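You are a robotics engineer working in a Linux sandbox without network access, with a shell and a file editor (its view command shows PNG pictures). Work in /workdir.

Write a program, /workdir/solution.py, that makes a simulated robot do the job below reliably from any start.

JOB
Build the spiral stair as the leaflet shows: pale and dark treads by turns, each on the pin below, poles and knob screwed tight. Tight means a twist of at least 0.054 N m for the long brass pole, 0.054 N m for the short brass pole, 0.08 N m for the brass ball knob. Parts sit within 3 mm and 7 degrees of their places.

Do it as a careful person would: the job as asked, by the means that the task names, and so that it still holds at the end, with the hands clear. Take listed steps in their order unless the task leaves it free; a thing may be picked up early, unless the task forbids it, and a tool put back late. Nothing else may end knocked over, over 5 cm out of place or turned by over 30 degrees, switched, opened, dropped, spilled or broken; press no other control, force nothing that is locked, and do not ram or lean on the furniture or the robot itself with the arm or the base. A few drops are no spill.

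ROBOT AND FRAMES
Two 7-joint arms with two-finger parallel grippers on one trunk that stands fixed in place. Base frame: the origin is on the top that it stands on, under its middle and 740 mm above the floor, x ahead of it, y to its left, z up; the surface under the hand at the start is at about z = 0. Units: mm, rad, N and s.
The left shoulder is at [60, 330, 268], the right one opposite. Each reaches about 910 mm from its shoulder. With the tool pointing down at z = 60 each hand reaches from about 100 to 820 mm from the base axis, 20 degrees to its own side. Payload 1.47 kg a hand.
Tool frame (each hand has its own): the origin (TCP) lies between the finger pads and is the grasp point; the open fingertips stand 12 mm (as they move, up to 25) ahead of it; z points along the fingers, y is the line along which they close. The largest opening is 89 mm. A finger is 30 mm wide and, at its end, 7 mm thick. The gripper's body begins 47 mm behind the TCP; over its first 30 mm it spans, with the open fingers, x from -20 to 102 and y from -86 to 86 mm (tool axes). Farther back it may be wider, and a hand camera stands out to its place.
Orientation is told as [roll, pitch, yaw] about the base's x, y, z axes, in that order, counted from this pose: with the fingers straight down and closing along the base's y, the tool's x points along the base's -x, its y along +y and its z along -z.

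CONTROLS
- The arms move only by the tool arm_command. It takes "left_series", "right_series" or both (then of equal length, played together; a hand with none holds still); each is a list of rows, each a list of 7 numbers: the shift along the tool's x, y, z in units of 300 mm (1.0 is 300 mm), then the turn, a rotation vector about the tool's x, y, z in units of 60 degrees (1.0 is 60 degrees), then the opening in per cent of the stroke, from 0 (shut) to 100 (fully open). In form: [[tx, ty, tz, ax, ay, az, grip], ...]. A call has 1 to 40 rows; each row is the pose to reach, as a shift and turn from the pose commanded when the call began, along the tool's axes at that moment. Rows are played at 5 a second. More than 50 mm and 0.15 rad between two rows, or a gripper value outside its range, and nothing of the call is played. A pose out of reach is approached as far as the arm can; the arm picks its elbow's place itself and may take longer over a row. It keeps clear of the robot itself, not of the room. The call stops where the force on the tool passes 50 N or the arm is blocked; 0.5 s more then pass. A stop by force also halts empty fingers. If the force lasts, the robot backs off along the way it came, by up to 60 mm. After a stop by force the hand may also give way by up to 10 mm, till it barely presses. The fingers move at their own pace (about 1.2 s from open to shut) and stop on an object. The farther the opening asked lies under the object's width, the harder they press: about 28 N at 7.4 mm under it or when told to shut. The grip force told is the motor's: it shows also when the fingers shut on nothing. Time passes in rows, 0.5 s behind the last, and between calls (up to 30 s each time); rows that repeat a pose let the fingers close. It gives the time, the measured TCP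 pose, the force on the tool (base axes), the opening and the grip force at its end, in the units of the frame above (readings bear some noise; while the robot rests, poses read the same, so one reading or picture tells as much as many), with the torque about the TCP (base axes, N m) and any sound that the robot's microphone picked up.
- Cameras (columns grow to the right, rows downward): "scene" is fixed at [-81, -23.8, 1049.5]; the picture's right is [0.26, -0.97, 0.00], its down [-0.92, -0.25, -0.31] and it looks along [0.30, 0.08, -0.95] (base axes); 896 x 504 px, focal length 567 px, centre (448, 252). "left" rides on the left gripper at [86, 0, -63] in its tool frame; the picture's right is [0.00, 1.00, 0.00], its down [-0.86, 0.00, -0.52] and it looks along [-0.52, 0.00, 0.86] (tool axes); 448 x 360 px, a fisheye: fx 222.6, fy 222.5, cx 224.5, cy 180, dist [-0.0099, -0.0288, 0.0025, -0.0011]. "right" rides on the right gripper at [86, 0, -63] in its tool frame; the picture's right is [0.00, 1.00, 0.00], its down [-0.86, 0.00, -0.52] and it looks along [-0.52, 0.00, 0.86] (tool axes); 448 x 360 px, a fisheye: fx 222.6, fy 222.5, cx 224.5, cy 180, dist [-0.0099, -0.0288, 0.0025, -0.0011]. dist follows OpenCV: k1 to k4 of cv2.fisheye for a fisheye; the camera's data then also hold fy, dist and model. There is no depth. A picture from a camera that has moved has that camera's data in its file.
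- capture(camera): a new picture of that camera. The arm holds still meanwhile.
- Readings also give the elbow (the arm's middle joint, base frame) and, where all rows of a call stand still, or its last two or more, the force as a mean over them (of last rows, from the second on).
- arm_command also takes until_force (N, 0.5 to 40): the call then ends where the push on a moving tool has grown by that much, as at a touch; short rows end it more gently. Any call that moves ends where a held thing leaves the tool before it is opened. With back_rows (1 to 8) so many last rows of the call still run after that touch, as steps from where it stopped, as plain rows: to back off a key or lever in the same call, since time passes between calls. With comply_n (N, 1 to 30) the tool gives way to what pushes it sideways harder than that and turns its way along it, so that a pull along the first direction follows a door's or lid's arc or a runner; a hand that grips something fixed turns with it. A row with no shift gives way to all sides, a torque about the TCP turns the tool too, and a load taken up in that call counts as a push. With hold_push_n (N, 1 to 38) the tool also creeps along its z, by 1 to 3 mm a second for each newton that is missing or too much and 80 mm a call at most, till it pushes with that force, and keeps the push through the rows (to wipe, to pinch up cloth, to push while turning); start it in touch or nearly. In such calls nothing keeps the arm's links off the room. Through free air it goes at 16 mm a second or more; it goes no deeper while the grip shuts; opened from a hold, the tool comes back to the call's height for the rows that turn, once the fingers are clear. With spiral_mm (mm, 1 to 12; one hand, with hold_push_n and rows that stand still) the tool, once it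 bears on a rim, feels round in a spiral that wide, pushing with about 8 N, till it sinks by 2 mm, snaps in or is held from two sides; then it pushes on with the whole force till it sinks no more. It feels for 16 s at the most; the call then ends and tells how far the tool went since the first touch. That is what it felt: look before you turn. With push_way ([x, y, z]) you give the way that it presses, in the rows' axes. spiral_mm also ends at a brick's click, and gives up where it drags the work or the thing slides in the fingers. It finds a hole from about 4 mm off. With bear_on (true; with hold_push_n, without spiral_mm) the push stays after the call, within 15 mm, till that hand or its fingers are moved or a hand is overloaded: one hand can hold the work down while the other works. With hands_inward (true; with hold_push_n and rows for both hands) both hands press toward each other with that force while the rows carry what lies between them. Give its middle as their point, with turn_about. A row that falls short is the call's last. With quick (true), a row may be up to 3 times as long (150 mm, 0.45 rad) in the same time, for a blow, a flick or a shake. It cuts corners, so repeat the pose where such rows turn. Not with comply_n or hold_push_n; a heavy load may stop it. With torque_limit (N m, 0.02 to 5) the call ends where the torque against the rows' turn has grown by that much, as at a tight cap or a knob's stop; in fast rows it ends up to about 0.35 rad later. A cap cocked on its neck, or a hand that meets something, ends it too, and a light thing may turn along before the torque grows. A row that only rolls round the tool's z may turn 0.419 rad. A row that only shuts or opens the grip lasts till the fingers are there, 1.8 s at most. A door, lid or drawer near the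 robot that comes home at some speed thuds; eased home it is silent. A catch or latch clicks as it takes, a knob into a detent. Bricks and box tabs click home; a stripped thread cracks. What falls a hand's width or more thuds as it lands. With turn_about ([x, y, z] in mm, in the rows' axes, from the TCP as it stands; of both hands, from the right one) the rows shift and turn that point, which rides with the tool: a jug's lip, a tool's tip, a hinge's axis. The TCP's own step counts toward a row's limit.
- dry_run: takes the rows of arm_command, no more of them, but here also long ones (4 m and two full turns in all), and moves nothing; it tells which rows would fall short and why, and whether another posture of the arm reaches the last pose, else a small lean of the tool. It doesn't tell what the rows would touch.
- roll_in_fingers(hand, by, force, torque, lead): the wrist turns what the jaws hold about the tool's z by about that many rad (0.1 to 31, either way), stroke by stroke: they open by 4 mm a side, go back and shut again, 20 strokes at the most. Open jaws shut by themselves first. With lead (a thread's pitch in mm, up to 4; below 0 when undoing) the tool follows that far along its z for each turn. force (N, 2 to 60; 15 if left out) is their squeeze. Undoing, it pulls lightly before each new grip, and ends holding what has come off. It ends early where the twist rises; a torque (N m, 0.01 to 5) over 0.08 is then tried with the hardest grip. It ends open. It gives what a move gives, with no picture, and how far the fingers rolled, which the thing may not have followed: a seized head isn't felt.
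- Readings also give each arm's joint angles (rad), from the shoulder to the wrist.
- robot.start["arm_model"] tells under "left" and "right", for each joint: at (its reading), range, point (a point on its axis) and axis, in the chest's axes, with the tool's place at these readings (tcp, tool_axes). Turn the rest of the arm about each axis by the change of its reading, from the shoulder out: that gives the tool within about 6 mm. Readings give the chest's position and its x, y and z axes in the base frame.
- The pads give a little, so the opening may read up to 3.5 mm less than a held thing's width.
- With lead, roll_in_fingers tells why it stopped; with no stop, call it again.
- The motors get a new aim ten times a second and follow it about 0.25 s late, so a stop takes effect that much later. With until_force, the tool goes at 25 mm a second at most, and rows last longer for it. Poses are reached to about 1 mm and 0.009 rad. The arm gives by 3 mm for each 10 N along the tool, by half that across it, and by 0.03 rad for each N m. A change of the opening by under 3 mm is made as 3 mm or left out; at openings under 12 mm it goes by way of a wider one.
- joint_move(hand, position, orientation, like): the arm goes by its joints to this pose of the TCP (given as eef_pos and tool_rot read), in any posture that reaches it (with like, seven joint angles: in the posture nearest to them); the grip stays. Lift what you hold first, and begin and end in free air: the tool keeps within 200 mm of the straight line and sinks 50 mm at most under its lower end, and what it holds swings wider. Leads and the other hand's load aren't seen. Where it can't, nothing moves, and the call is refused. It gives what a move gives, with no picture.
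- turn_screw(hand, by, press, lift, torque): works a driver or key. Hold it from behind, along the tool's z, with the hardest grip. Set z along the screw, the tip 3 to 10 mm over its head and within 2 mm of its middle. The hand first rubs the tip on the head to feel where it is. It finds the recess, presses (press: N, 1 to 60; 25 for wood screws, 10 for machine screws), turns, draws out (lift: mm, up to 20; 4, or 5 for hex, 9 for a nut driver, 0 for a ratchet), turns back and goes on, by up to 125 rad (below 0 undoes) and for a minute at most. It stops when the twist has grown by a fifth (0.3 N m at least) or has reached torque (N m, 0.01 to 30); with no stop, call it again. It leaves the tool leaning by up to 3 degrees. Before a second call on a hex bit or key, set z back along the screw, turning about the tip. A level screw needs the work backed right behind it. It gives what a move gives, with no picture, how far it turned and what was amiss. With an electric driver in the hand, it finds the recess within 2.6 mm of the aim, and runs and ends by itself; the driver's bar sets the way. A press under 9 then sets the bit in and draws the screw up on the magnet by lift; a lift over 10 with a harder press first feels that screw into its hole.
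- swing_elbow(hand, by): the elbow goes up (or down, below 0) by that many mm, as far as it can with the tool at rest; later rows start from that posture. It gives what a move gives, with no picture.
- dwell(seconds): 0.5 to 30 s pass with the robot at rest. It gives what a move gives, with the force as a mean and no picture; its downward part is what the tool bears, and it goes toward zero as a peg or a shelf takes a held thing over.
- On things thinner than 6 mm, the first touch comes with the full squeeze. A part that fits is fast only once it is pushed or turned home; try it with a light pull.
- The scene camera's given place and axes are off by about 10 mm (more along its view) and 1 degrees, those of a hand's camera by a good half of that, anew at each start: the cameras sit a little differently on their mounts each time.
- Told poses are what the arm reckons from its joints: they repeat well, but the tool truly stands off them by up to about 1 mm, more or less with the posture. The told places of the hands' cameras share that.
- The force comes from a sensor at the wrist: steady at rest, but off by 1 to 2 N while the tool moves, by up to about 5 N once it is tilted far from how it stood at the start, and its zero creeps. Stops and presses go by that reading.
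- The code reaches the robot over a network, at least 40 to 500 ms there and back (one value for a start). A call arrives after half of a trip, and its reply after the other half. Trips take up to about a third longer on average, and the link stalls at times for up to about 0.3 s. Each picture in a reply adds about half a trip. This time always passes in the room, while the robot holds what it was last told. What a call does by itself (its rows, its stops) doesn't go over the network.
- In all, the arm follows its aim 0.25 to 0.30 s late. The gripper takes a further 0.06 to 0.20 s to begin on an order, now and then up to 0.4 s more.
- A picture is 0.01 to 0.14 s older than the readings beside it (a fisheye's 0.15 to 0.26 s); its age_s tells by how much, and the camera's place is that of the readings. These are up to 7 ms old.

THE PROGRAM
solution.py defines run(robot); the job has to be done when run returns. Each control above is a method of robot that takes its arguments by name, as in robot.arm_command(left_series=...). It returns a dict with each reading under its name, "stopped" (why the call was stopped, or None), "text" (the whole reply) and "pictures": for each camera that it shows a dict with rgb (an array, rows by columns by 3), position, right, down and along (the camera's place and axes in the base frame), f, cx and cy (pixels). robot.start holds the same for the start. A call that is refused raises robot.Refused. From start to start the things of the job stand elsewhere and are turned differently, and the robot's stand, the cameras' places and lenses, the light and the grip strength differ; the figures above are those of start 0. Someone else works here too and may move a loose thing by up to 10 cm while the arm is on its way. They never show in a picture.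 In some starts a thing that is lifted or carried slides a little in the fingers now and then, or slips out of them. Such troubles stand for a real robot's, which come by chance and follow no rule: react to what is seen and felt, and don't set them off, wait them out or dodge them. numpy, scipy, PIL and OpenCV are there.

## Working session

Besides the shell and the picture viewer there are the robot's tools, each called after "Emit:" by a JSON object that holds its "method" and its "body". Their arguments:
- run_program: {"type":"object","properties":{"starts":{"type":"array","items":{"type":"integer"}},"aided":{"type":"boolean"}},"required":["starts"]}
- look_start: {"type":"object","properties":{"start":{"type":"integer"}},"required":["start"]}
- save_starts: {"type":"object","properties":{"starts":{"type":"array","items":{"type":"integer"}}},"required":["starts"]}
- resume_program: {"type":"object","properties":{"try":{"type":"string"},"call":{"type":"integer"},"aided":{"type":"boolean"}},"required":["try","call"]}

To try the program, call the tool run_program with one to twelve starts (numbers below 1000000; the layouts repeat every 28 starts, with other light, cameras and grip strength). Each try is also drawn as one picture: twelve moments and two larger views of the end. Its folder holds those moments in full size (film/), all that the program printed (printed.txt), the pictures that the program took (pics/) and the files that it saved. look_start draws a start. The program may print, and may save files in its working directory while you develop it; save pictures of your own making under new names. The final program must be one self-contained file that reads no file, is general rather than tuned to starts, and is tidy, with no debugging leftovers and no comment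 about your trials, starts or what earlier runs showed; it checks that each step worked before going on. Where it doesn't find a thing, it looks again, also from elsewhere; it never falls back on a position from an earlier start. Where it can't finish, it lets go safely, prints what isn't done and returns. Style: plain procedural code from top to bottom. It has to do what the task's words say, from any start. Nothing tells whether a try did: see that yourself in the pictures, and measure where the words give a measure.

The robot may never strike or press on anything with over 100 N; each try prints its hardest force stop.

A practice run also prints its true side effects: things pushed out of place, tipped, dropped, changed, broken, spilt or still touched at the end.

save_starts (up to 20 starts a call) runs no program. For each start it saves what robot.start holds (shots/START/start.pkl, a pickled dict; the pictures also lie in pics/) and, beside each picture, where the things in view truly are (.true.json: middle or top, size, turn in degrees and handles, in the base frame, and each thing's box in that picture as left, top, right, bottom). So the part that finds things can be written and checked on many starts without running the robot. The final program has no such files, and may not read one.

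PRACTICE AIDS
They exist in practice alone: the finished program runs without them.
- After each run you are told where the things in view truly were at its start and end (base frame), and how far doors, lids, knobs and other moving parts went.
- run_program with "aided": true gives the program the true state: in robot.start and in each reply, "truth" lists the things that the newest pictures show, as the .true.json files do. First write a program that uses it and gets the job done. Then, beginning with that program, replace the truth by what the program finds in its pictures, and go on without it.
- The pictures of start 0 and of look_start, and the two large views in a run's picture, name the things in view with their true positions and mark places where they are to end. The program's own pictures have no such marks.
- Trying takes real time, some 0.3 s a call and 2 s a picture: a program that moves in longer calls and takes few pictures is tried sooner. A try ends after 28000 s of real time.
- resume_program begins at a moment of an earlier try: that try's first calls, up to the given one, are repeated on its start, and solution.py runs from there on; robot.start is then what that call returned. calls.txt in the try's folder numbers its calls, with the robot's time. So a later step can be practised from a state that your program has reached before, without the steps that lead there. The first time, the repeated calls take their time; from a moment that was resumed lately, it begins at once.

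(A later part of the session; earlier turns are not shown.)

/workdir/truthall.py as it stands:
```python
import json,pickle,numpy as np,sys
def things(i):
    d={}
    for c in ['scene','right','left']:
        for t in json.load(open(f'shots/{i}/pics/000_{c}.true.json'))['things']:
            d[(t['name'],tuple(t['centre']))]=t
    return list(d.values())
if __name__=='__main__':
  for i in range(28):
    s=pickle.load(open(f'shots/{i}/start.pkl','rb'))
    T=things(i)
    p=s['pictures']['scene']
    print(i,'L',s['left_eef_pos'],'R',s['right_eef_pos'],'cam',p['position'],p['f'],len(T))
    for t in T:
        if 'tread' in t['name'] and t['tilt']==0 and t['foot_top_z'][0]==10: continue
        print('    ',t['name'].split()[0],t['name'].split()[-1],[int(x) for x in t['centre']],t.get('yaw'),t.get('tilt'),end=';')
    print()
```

View /tmp/n0.png

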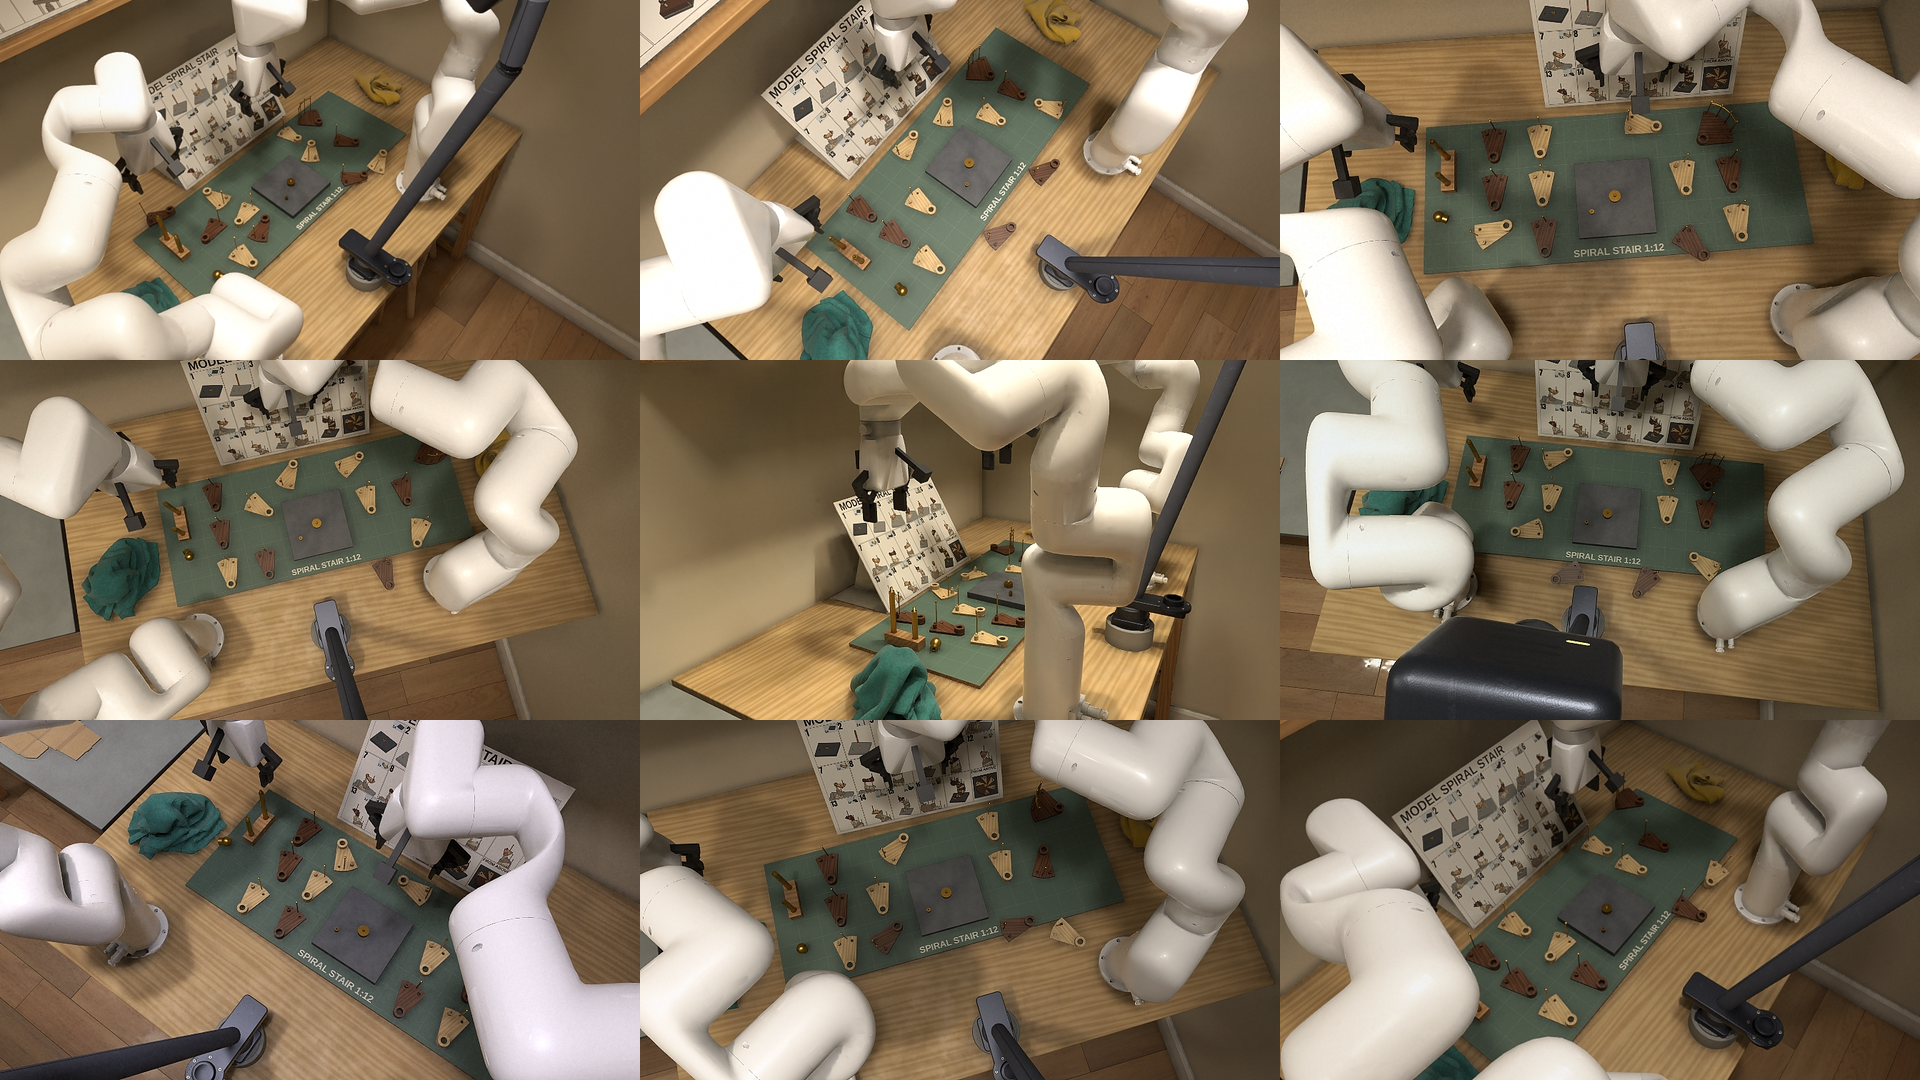

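View /tmp/n1.png

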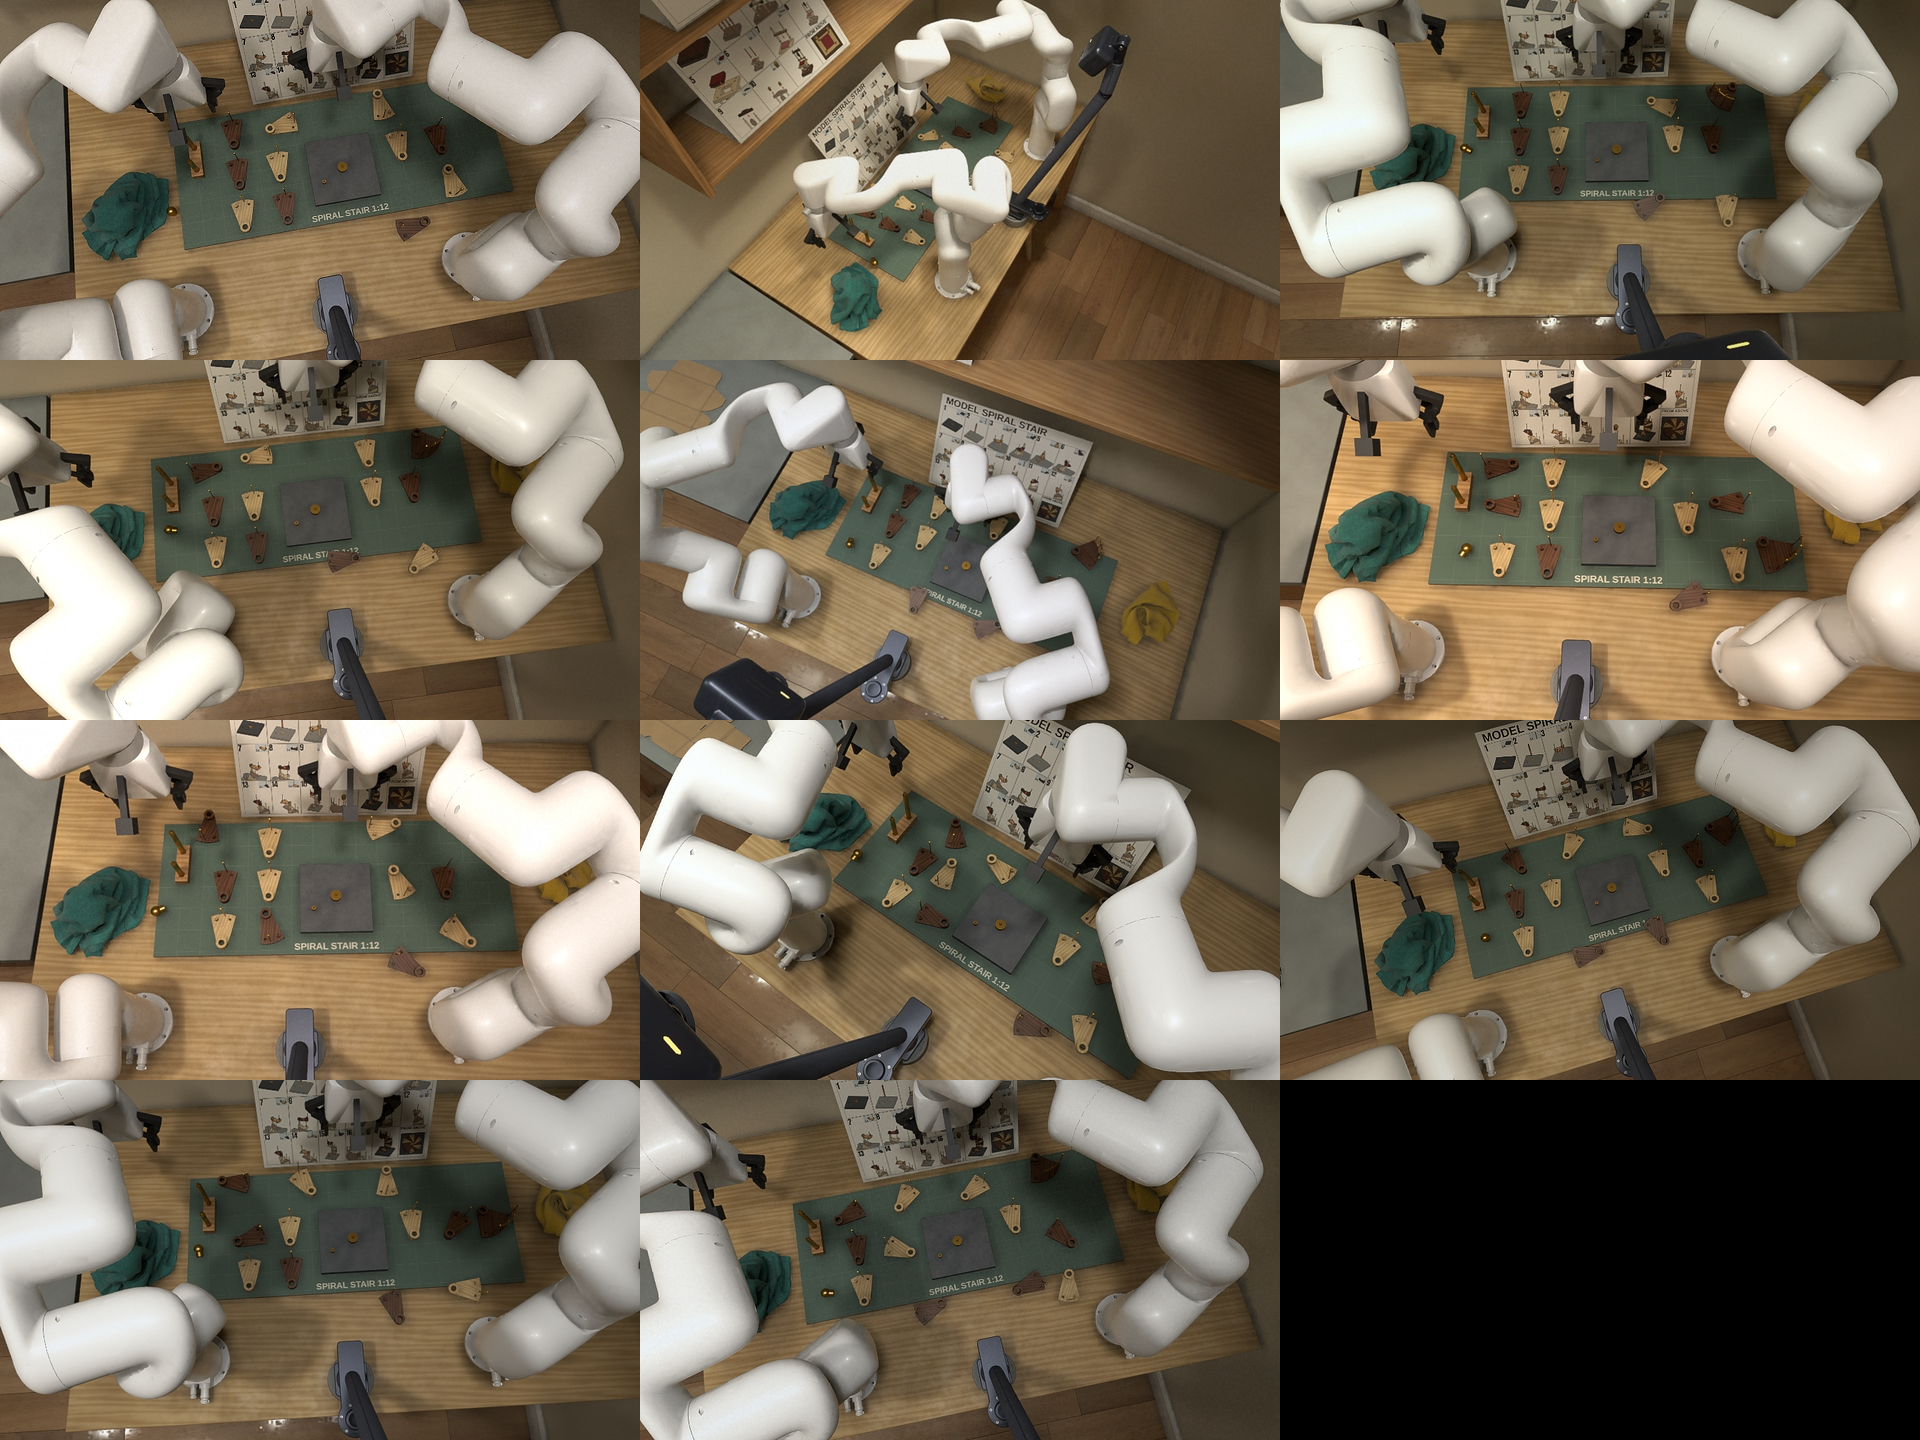

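```bash
cd /workdir; python3 - <<'E'
from truthall import things
for i in (6,7):
  for t in things(i):
    if 'leaf' in t['name']: print(t)
E
cat > solution.py <<'E'
import numpy as np, pickle
from scipy.spatial.transform import Rotation as Rot
R0=np.diag([-1.,1.,-1.])
def rot(r,p,y): return Rot.from_euler('xyz',[r,p,y]).as_matrix()@R0
S={}
def upd(r):
    S['r']=r
    return r
def pose(h):
    r=S['r']; return np.array(r[h+'_eef_pos'],float), rot(*r[h+'_tool_rot'])
def move(robot,h,p,R,grip=100,step=40,astep=0.13,**kw):
    p0,Rc=pose(h)
    d=Rc.T@(np.array(p,float)-p0); w=Rot.from_matrix(Rc.T@R).as_rotvec()
    n=int(max(1,np.ceil(np.linalg.norm(d)/step),np.ceil(np.linalg.norm(w)/astep)))
    rows=[list(d*k/n/300)+list(w*k/n/(np.pi/3))+[grip] for k in range(1,n+1)]
    r=upd(robot.arm_command(**{h+'_series':rows},**kw))
    p1,R1=pose(h)
    print(h,'move',np.round(p,1),'err',np.round(p1-p,1),round(np.linalg.norm(Rot.from_matrix(R1.T@R).as_rotvec()),3),r['stopped'],list(r['pictures']),r['time'])
    return r
PICS=[]
def cap(robot,c):
    r=upd(robot.capture(camera=c)); PICS.append((c,r['pictures'][c],pose(c) if c!='scene' else None)); return r
def run(robot):
    upd(robot.start)
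    print([m for m in dir(robot) if not m.startswith('_')])
    h='right'
    for z,x in ((250,540),(170,500),(100,460)):
        for y in ((-90,20,130) if z!=170 else (130,20,-90)):
            r=move(robot,h,[x+20,y,z+10],rot(0,-0.45,0))
            cap(robot,h)
    print(r['text'])
    move(robot,h,[430,20,200],rot(0,0,0))
    move(robot,h,[370,20,110],rot(0,0,0)); cap(robot,h)
    move(robot,h,[330,20,70],rot(0,0,0)); cap(robot,h)
    move(robot,h,[330,20,150],rot(0,0,0))
    move(robot,h,[400,-122,150],rot(0,0,0)); cap(robot,h)
    move(robot,h,[400,-122,100],rot(0,0,0)); cap(robot,h)
    move(robot,h,[440,-122,100],rot(0,0.5,0)); cap(robot,h)
    move(robot,h,[500,-233,110],rot(0,0,0)); cap(robot,h)
    move(robot,h,[400,-233,200],rot(0,0,0))
    h='left'
    move(robot,h,[420,365,200],rot(0,0,0)); cap(robot,h)
    move(robot,h,[330,386,150],rot(0,0,0)); cap(robot,h)
    move(robot,h,[320,386,70],rot(0,0,0)); cap(robot,h)
    move(robot,h,[320,386,200],rot(0,0,0))
    cap(robot,'scene')
    pickle.dump(PICS,open('pics.pkl','wb'))
E
```

```text
{'name': 'stair leaflet', 'centre': [639.0, 20.0, 133.0], 'size': [420.0, 193.0, 265.0], 'yaw': -90.0, 'tilt': 0, 'foot_top_z': [0.0, 265.0], 'box': [-12, 173, 167, 337]}
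{'name': 'stair leaflet', 'centre': [639.0, -30.0, 133.0], 'size': [420.0, 193.0, 265.0], 'yaw': -90.0, 'tilt': 0, 'foot_top_z': [0.0, 265.0], 'box': [-13, 186, 159, 347]}
```

Emit:
{"method": "run_program", "body": {"starts": [6], "aided": true}}

```text
start 6: the program crashed; ended at 2 s after 2 calls; force stops 0; side effects: none; picture: runs/004_start6/film.png
truly, at the start (base frame, mm): pale maple tread middle [155.0, -214.0, 32.0], turned 84.0 degrees; dark walnut tread middle [256.0, 178.0, 42.0], turned -15.0 degrees; pale maple tread middle [361.0, -122.0, 42.0], turned -15.0 degrees; dark walnut tread middle [481.0, 283.0, 42.0], turned 174.0 degrees; pale maple tread middle [491.0, 70.0, 42.0], turned 93.0 degrees; dark walnut tread middle [174.0, -65.0, 38.0], turned 175.0 degrees; pale maple tread middle [256.0, 278.0, 42.0], turned -15.0 degrees; dark walnut tread middle [326.0, -229.0, 42.0], turned -59.0 degrees; pale maple tread middle [470.0, -62.0, 42.0], turned 42.0 degrees; dark walnut tread middle [361.0, 278.0, 42.0], turned -15.0 degrees; pale maple tread middle [362.0, 167.0, 42.0], turned -3.0 degrees; railed landing middle [440.0, -252.0, 45.0], turned -175.0 degrees; long brass pole middle [438.0, 365.0, 74.0], turned 90.0 degrees; short brass pole middle [382.0, 365.0, 58.0], turned 90.0 degrees; brass ball knob middle [274.0, 352.0, 21.0], turned -123.0 degrees; stair leaflet middle [639.0, 20.0, 133.0], turned -90.0 degrees
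truly, at the end (base frame, mm): pale maple tread middle [155.0, -214.0, 32.0], turned 84.0 degrees; dark walnut tread middle [256.0, 178.0, 42.0], turned -15.0 degrees; pale maple tread middle [361.0, -122.0, 42.0], turned -15.0 degrees; dark walnut tread middle [481.0, 283.0, 42.0], turned 174.0 degrees; pale maple tread middle [491.0, 70.0, 42.0], turned 93.0 degrees; dark walnut tread middle [174.0, -65.0, 38.0], turned 175.0 degrees; pale maple tread middle [256.0, 278.0, 42.0], turned -15.0 degrees; dark walnut tread middle [326.0, -229.0, 42.0], turned -59.0 degrees; pale maple tread middle [470.0, -62.0, 42.0], turned 42.0 degrees; dark walnut tread middle [361.0, 278.0, 42.0], turned -15.0 degrees; pale maple tread middle [362.0, 167.0, 42.0], turned -3.0 degrees; railed landing middle [440.0, -252.0, 45.0], turned -175.0 degrees; long brass pole middle [438.0, 365.0, 74.0], turned 90.0 degrees; short brass pole middle [382.0, 365.0, 58.0], turned 90.0 degrees; brass ball knob middle [274.0, 352.0, 21.0], turned -123.0 degrees; stair leaflet middle [639.0, 20.0, 133.0], turned -90.0 degrees
['Refused', 'start']
right move [560 -90 260] err [-0.2 -0.2  0. ] 0.002 None [] 1.6
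Traceback (most recent call last):
  File "solution.py", line 30, in run
    cap(robot,h)
    ~~~^^^^^^^^^
  File "solution.py", line 22, in cap
    r=upd(robot.capture(camera=c)); PICS.append((c,r['pictures'][c],pose(c) if c!='scene' else None)); return r
                                                                    ~~~~^^^
  File "solution.py", line 10, in pose
    r=S['r']; return np.array(r[h+'_eef_pos'],float), rot(*r[h+'_tool_rot'])
                              ~^^^^^^^^^^^^^^
KeyError: 'right_eef_pos'
```

```bash
cd /workdir; sed -i "s/r=upd(robot.capture(camera=c));/r=robot.capture(camera=c);/" solution.py; sed -i "s/    print(r\['text'\])/    print(r['text']); print(cap(robot,h)['text'])/" solution.py
```

```text
(no output)
```

Emit:
{"method": "run_program", "body": {"starts": [6], "aided": true}}

```text
start 6: the program ran to its end; ended at 37 s after 42 calls; force stops 0; side effects: none; picture: runs/005_start6/film.png
truly, at the start (base frame, mm): pale maple tread middle [155.0, -214.0, 32.0], turned 84.0 degrees; dark walnut tread middle [256.0, 178.0, 42.0], turned -15.0 degrees; pale maple tread middle [361.0, -122.0, 42.0], turned -15.0 degrees; dark walnut tread middle [481.0, 283.0, 42.0], turned 174.0 degrees; pale maple tread middle [491.0, 70.0, 42.0], turned 93.0 degrees; dark walnut tread middle [174.0, -65.0, 38.0], turned 175.0 degrees; pale maple tread middle [256.0, 278.0, 42.0], turned -15.0 degrees; dark walnut tread middle [326.0, -229.0, 42.0], turned -59.0 degrees; pale maple tread middle [470.0, -62.0, 42.0], turned 42.0 degrees; dark walnut tread middle [361.0, 278.0, 42.0], turned -15.0 degrees; pale maple tread middle [362.0, 167.0, 42.0], turned -3.0 degrees; railed landing middle [440.0, -252.0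, 45.0], turned -175.0 degrees; long brass pole middle [438.0, 365.0, 74.0], turned 90.0 degrees; short brass pole middle [382.0, 365.0, 58.0], turned 90.0 degrees; brass ball knob middle [274.0, 352.0, 21.0], turned -123.0 degrees; stair leaflet middle [639.0, 20.0, 133.0], turned -90.0 degrees
truly, at the end (base frame, mm): pale maple tread middle [155.0, -214.0, 32.0], turned 84.0 degrees; dark walnut tread middle [256.0, 178.0, 42.0], turned -15.0 degrees; pale maple tread middle [361.0, -122.0, 42.0], turned -15.0 degrees; dark walnut tread middle [481.0, 283.0, 42.0], turned 174.0 degrees; pale maple tread middle [491.0, 70.0, 42.0], turned 93.0 degrees; dark walnut tread middle [174.0, -65.0, 38.0], turned 175.0 degrees; pale maple tread middle [256.0, 278.0, 42.0], turned -15.0 degrees; dark walnut tread middle [326.0, -229.0, 42.0], turned -59.0 degrees; pale maple tread middle [470.0, -62.0, 42.0], turned 42.0 degrees; dark walnut tread middle [361.0, 278.0, 42.0], turned -15.0 degrees; pale maple tread middle [362.0, 167.0, 42.0], turned -3.0 degrees; railed landing middle [440.0, -252.0, 45.0], turned -175.0 degrees; long brass pole middle [438.0, 365.0, 74.0], turned 90.0 degrees; short brass pole middle [382.0, 365.0, 58.0], turned 90.0 degrees; brass ball knob middle [274.0, 352.0, 21.0], turned -123.0 degrees; teal t-shirt middle [303.0, 545.0, 34.0], its own corners (two of the hem, then the upper outer ends) [[372.0, 545.0, 2.0], [316.0, 545.0, 1.0], [275.0, 639.0, 1.0], [362.0, 463.0, 5.0]], the middle of its top edge [212.0, 550.0, 2.0], 21% lying open
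['Refused', 'start']
right move [560 -90 260] err [0.2 0.1 0.4] 0.002 None [] 1.6
right move [560  20 260] err [ 0.  -0.4 -0.3] 0.001 None [] 3.1
right move [560 130 260] err [ 0.3 -0.1 -0.3] 0.003 None [] 4.6
right move [520 130 180] err [-1.   0.3 -0.2] 0.002 None [] 6.3
right move [520  20 180] err [ 1.1 -0.1  0.1] 0.002 None [] 8.6
right move [520 -90 180] err [ 0.3 -0.3 -0.2] 0.003 None [] 10.0
right move [480 -90 110] err [-0.1 -0.1  0.7] 0.002 None [] 12.3
right move [480  20 110] err [ 0.9  0.7 -0.2] 0.002 None [] 13.8
right move [480 130 110] err [-0.2  0.  -0.4] 0.002 None [] 15.5
time: 15.5
left_eef_pos: [412.7, 408.2, 299.8]
left_tool_rot: [0.0, 0.0, 0.0]
left_ft_force: [0.0, 0.0, 0.1]
left_moment: [0.0, -0.01, 0.0]
left_gripper_width: 88.8
left_finger_force: 0.1
left_joint angles: [-0.553, -0.419, 0.278, 2.225, 0.115, 1.321, 2.813]
left_elbow: [4.9, 279.0, 556.0]
right_eef_pos: [479.8, 130.0, 109.6]
right_tool_rot: [-0.002, -0.449, 0.0]
right_ft_force: [0.5, 0.4, -0.1]
right_moment: [-0.06, 0.06, -0.02]
right_gripper_width: 88.8
right_finger_force: 0.0
right_joint angles: [0.817, 0.496, 0.106, 1.819, -0.688, 0.66, -1.721]
right_elbow: [183.0, -191.0, 500.9]
right joints allow a turn about the tool's z of: [5.76, -1.396]
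chest position: [0.0, -0.1, 268.0]
chest axes: [[1.0, 0.0, 0.0], [0.0, 1.0, 0.0], [0.0, 0.0, 1.0]]
taken
right move [430  20 200] err [-0.8 -0.2  0.3] 0.004 None [] 17.4
right move [370  20 110] err [ 0.4 -0.3  0.6] 0.002 None [] 18.6
right move [330  20  70] err [-0.6 -0.3 -1. ] 0.002 None [] 19.9
right move [330  20 150] err [0.6 0.3 0.8] 0.003 None [] 21.4
right move [ 400 -122  150] err [0.4 0.8 0.4] 0.003 None [] 23.7
right move [ 400 -122  100] err [-0.3 -0.3 -0.4] 0.003 None [] 25.8
right move [ 440 -122  100] err [-0.3 -0.5  0.1] 0.004 None [] 27.6
right move [ 500 -233  110] err [-0.5  0.   0.8] 0.008 None [] 29.3
right move [ 400 -233  200] err [-0.6 -0.2 -1.2] 0.008 None [] 31.0
left move [420 365 200] err [-0.1  0.5  0.5] 0.002 None [] 32.2
left move [330 386 150] err [ 0.5 -0.3 -0.4] 0.004 None [] 33.8
left move [320 386  70] err [-0.9  0.2 -0.1] 0.002 None [] 35.3
left move [320 386 200] err [ 0.5  0.3 -0.2] 0.001 None [] 36.9
```

```bash
cd /workdir; ls runs/005_start6 runs/005_start6/pics | head -70; cat > mont.py <<'E'
import sys,pickle,cv2,numpy as np
def montage(ims,cols,scale=1,out='/tmp/v.png',rot=False,labels=None):
    ims=[cv2.resize(np.ascontiguousarray(i[::-1,::-1] if rot else i),None,fx=scale,fy=scale,interpolation=cv2.INTER_CUBIC) for i in ims]
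    h=max(i.shape[0] for i in ims); w=max(i.shape[1] for i in ims)
    M=np.zeros((h*((len(ims)+cols-1)//cols),w*cols,3),np.uint8)
    for k,i in enumerate(ims):
        i=np.ascontiguousarray(i)
        if labels: cv2.putText(i,str(labels[k]),(3,14),0,0.5,(255,255,0),1)
        M[k//cols*h:k//cols*h+i.shape[0],k%cols*w:k%cols*w+i.shape[1]]=i
    cv2.imwrite(out,M[...,::-1])
E
python3 - <<'E'
from mont import *
P=pickle.load(open('runs/005_start6/pics.pkl','rb'))
ims=[p[1]['rgb'][:290,40:410] for p in P]
montage([ims[i] for i in (2,1,0,3,4,5,8,7,6)],3,1.6,rot=True)
E
```

```text
runs/005_start6:
calls.txt
film
film.png
pics
pics.pkl
printed.txt
solution.py

runs/005_start6/pics:
000_left.json
000_left.png
000_right.json
000_right.png
000_scene.json
000_scene.png
002_right.json
002_right.png
004_right.json
004_right.png
006_right.json
006_right.png
009_right.json
009_right.png
011_right.json
011_right.png
013_right.json
013_right.png
016_right.json
016_right.png
018_right.json
018_right.png
020_right.json
020_right.png
021_right.json
021_right.png
025_right.json
025_right.png
027_right.json
027_right.png
031_right.json
031_right.png
033_right.json
033_right.png
035_right.json
035_right.png
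038_right.json
038_right.png
041_left.json
041_left.png
043_left.json
043_left.png
046_left.json
046_left.png
048_scene.json
048_scene.png
```

View /tmp/v.png

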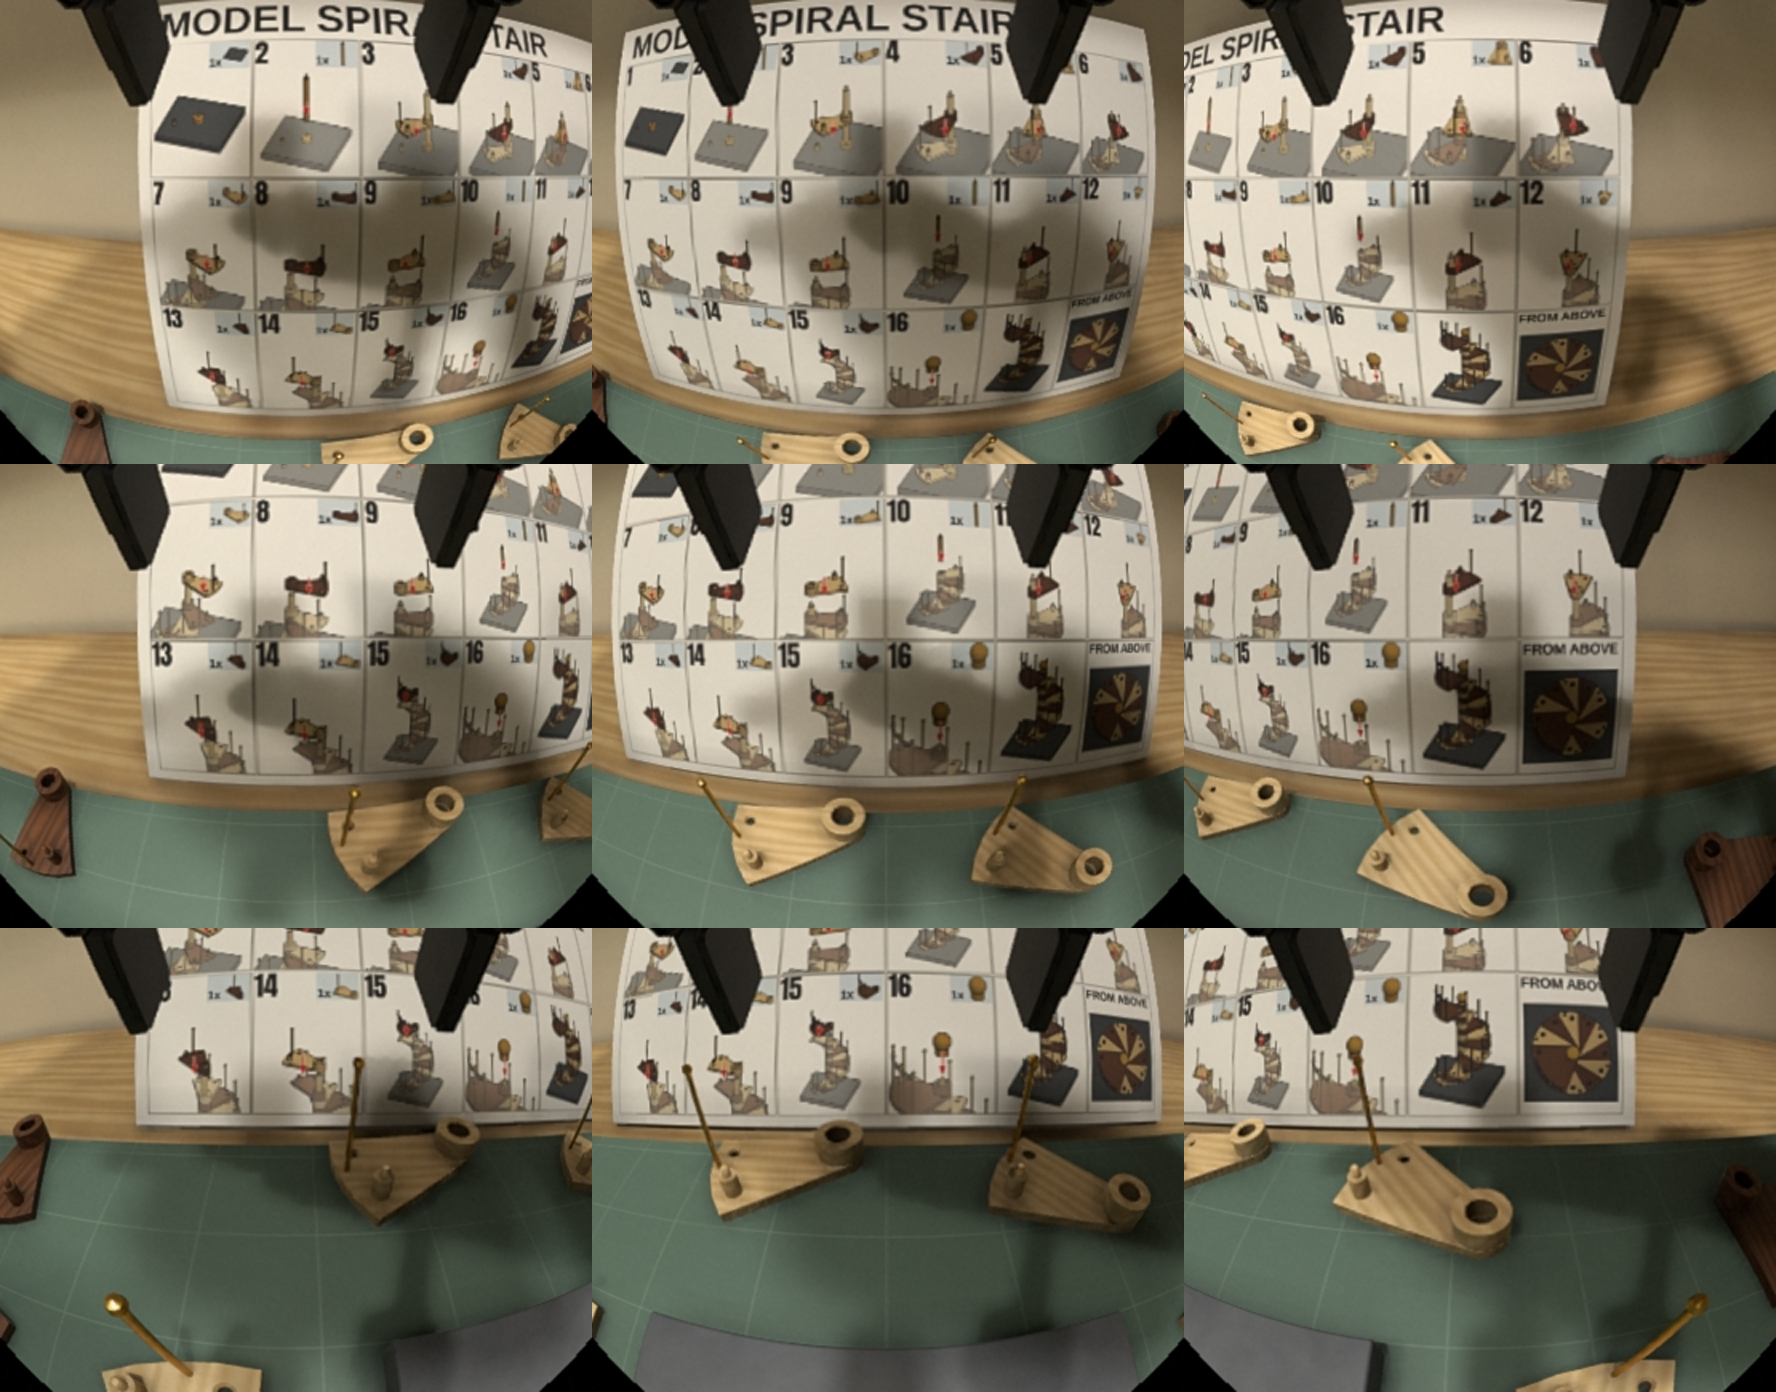

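```bash
cd /workdir; python3 - <<'E'
from mont import *
P=pickle.load(open('runs/005_start6/pics.pkl','rb'))
ims=[p[1]['rgb'][:290,40:410] for p in P]
montage(ims[10:19],3,1.6,rot=True)
E
```

```text
(no output)
```

View /tmp/v.png

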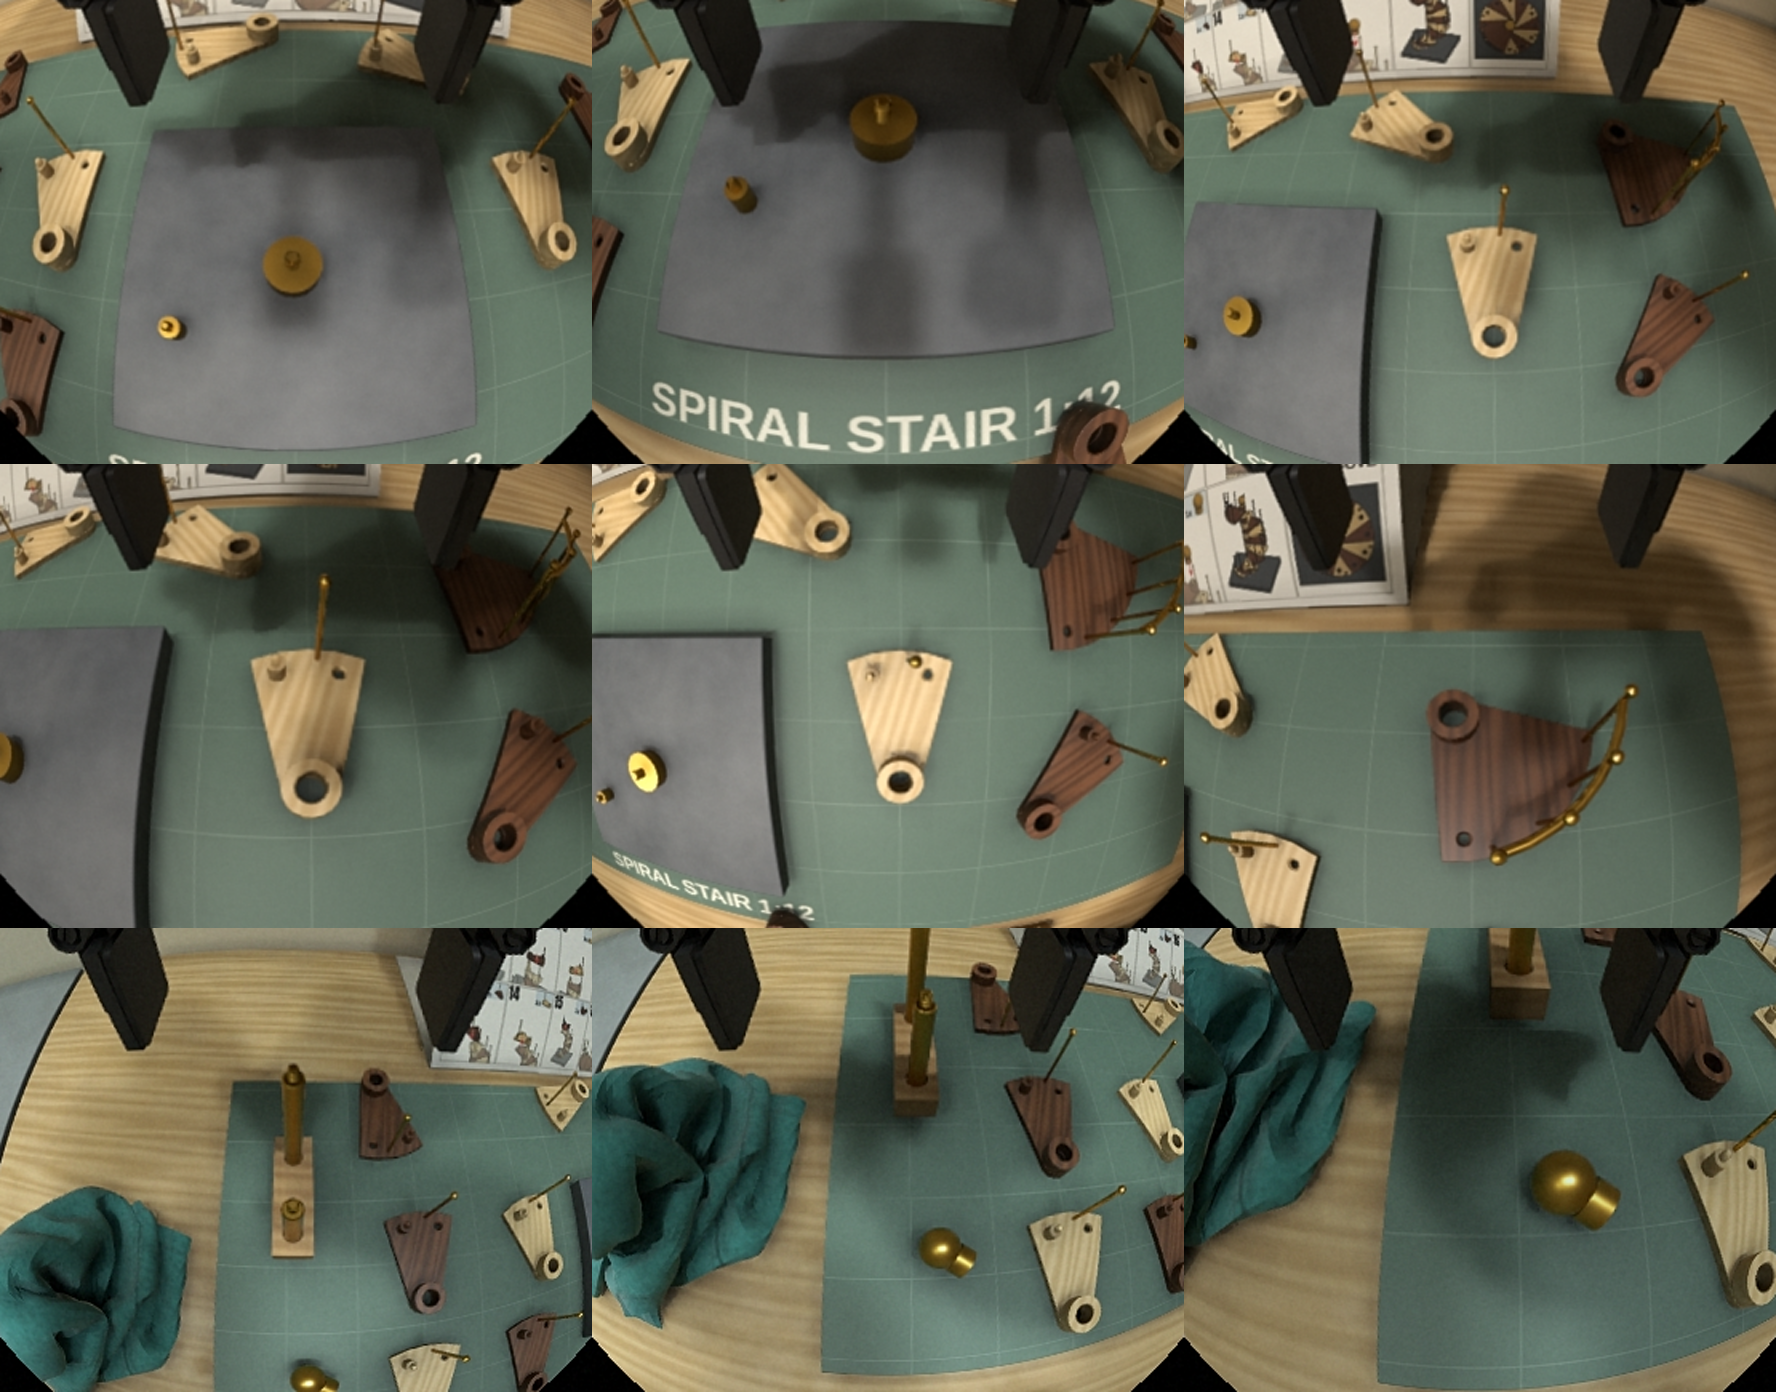

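```bash
cd /workdir
cat > solution.py <<'E'
import numpy as np, pickle
from scipy.spatial.transform import Rotation as Rot
R0=np.diag([-1.,1.,-1.])
def rot(r,p,y): return Rot.from_euler('xyz',[r,p,y]).as_matrix()@R0
S={}
def upd(r):
    S['r']=r
    return r
def pose(h):
    r=S['r']; return np.array(r[h+'_eef_pos'],float), rot(*r[h+'_tool_rot'])
def move(robot,h,p,R,grip=None,step=40,astep=0.13,hold=0,**kw):
    if grip is not None: S[h+'g']=grip
    grip=S[h+'g']
    p0,Rc=S[h]
    d=Rc.T@(np.array(p,float)-p0); w=Rot.from_matrix(Rc.T@R).as_rotvec()
    n=int(max(1,np.ceil(np.linalg.norm(d)/step),np.ceil(np.linalg.norm(w)/astep)))
    rows=[list(d*k/n/300)+list(w*k/n/(np.pi/3))+[grip] for k in range(1,n+1)]
    rows+=[rows[-1]]*hold
    r=upd(robot.arm_command(**{h+'_series':rows},**kw))
    S[h]=np.array(p,float),R
    p1,R1=pose(h)
    print(h,np.round(p,1),'err',np.round(p1-p,1),np.round(Rot.from_matrix(R1@R.T).as_rotvec(),3),r['stopped'],r[h+'_gripper_width'],r[h+'_finger_force'],r[h+'_ft_force'],r['time'])
    return r
PICS=[]
def cap(robot,c):
    r=robot.capture(camera=c); PICS.append((c,r['pictures'][c],S['r'],r.get('truth'))); return r
def run(robot):
    upd(robot.start)
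    for h in ('left','right'): S[h]=pose(h); S[h+'g']=100
    h='right'
    # calibration views of the plinth
    c=np.array([325,20,40.])
    for yaw,pitch,dist in ((0,0,170),(0,-0.35,170),(0,0.4,150),(0.8,0,150),(1.57,-0.2,150),(1.57,0.4,200),(-0.8,0,150),(-1.57,-0.3,160)):
        R=rot(0,pitch,yaw); p=c-R@(np.array([86,0,-63])+dist*np.array([-.45,0,.89]))
        p[2]=max(p[2],100)
        move(robot,h,p,R); cap(robot,h)
    move(robot,h,[330,-130,120],rot(0,0,0),45); cap(robot,h)
    move(robot,h,[330,-130,43],rot(0,0,0),step=20); cap(robot,h)
    move(robot,h,[330,-130,43],rot(0,0,0),0); cap(robot,h)
    move(robot,h,[330,-130,200],rot(0,0,0)); cap(robot,h)
    move(robot,h,[330,0,250],rot(0,0,0))
    g='left'
    move(robot,g,[330,300,300],rot(0,-1.03,-1.57))
    move(robot,g,[330,110,330],rot(0,-1.03,-1.57)); cap(robot,g)
    move(robot,h,[330,0,250],rot(0,0,1.57)); cap(robot,g)
    move(robot,g,[330,130,330],rot(0,-1.03,-1.57))
    move(robot,h,[330,0,330],rot(0,0,0)); 
    move(robot,g,[330,110,330],rot(0,-1.03,-1.57)); cap(robot,g)
    move(robot,h,[330,0,350],rot(0,0,-1.57)); cap(robot,g)
    move(robot,g,[400,250,400],rot(0,0,0))
    move(robot,h,[300,0,330],rot(0,0,0)); 
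    move(robot,h,[300,0,330],rot(1.9,0,0)); 
    move(robot,g,[420,95,320],rot(0,0,0)); cap(robot,g)
    move(robot,g,[410,110,300],rot(-0.5,0,0)); cap(robot,g)
    cap(robot,'scene')
    pickle.dump(PICS,open('pics.pkl','wb'))
E
```

```text
(no output)
```

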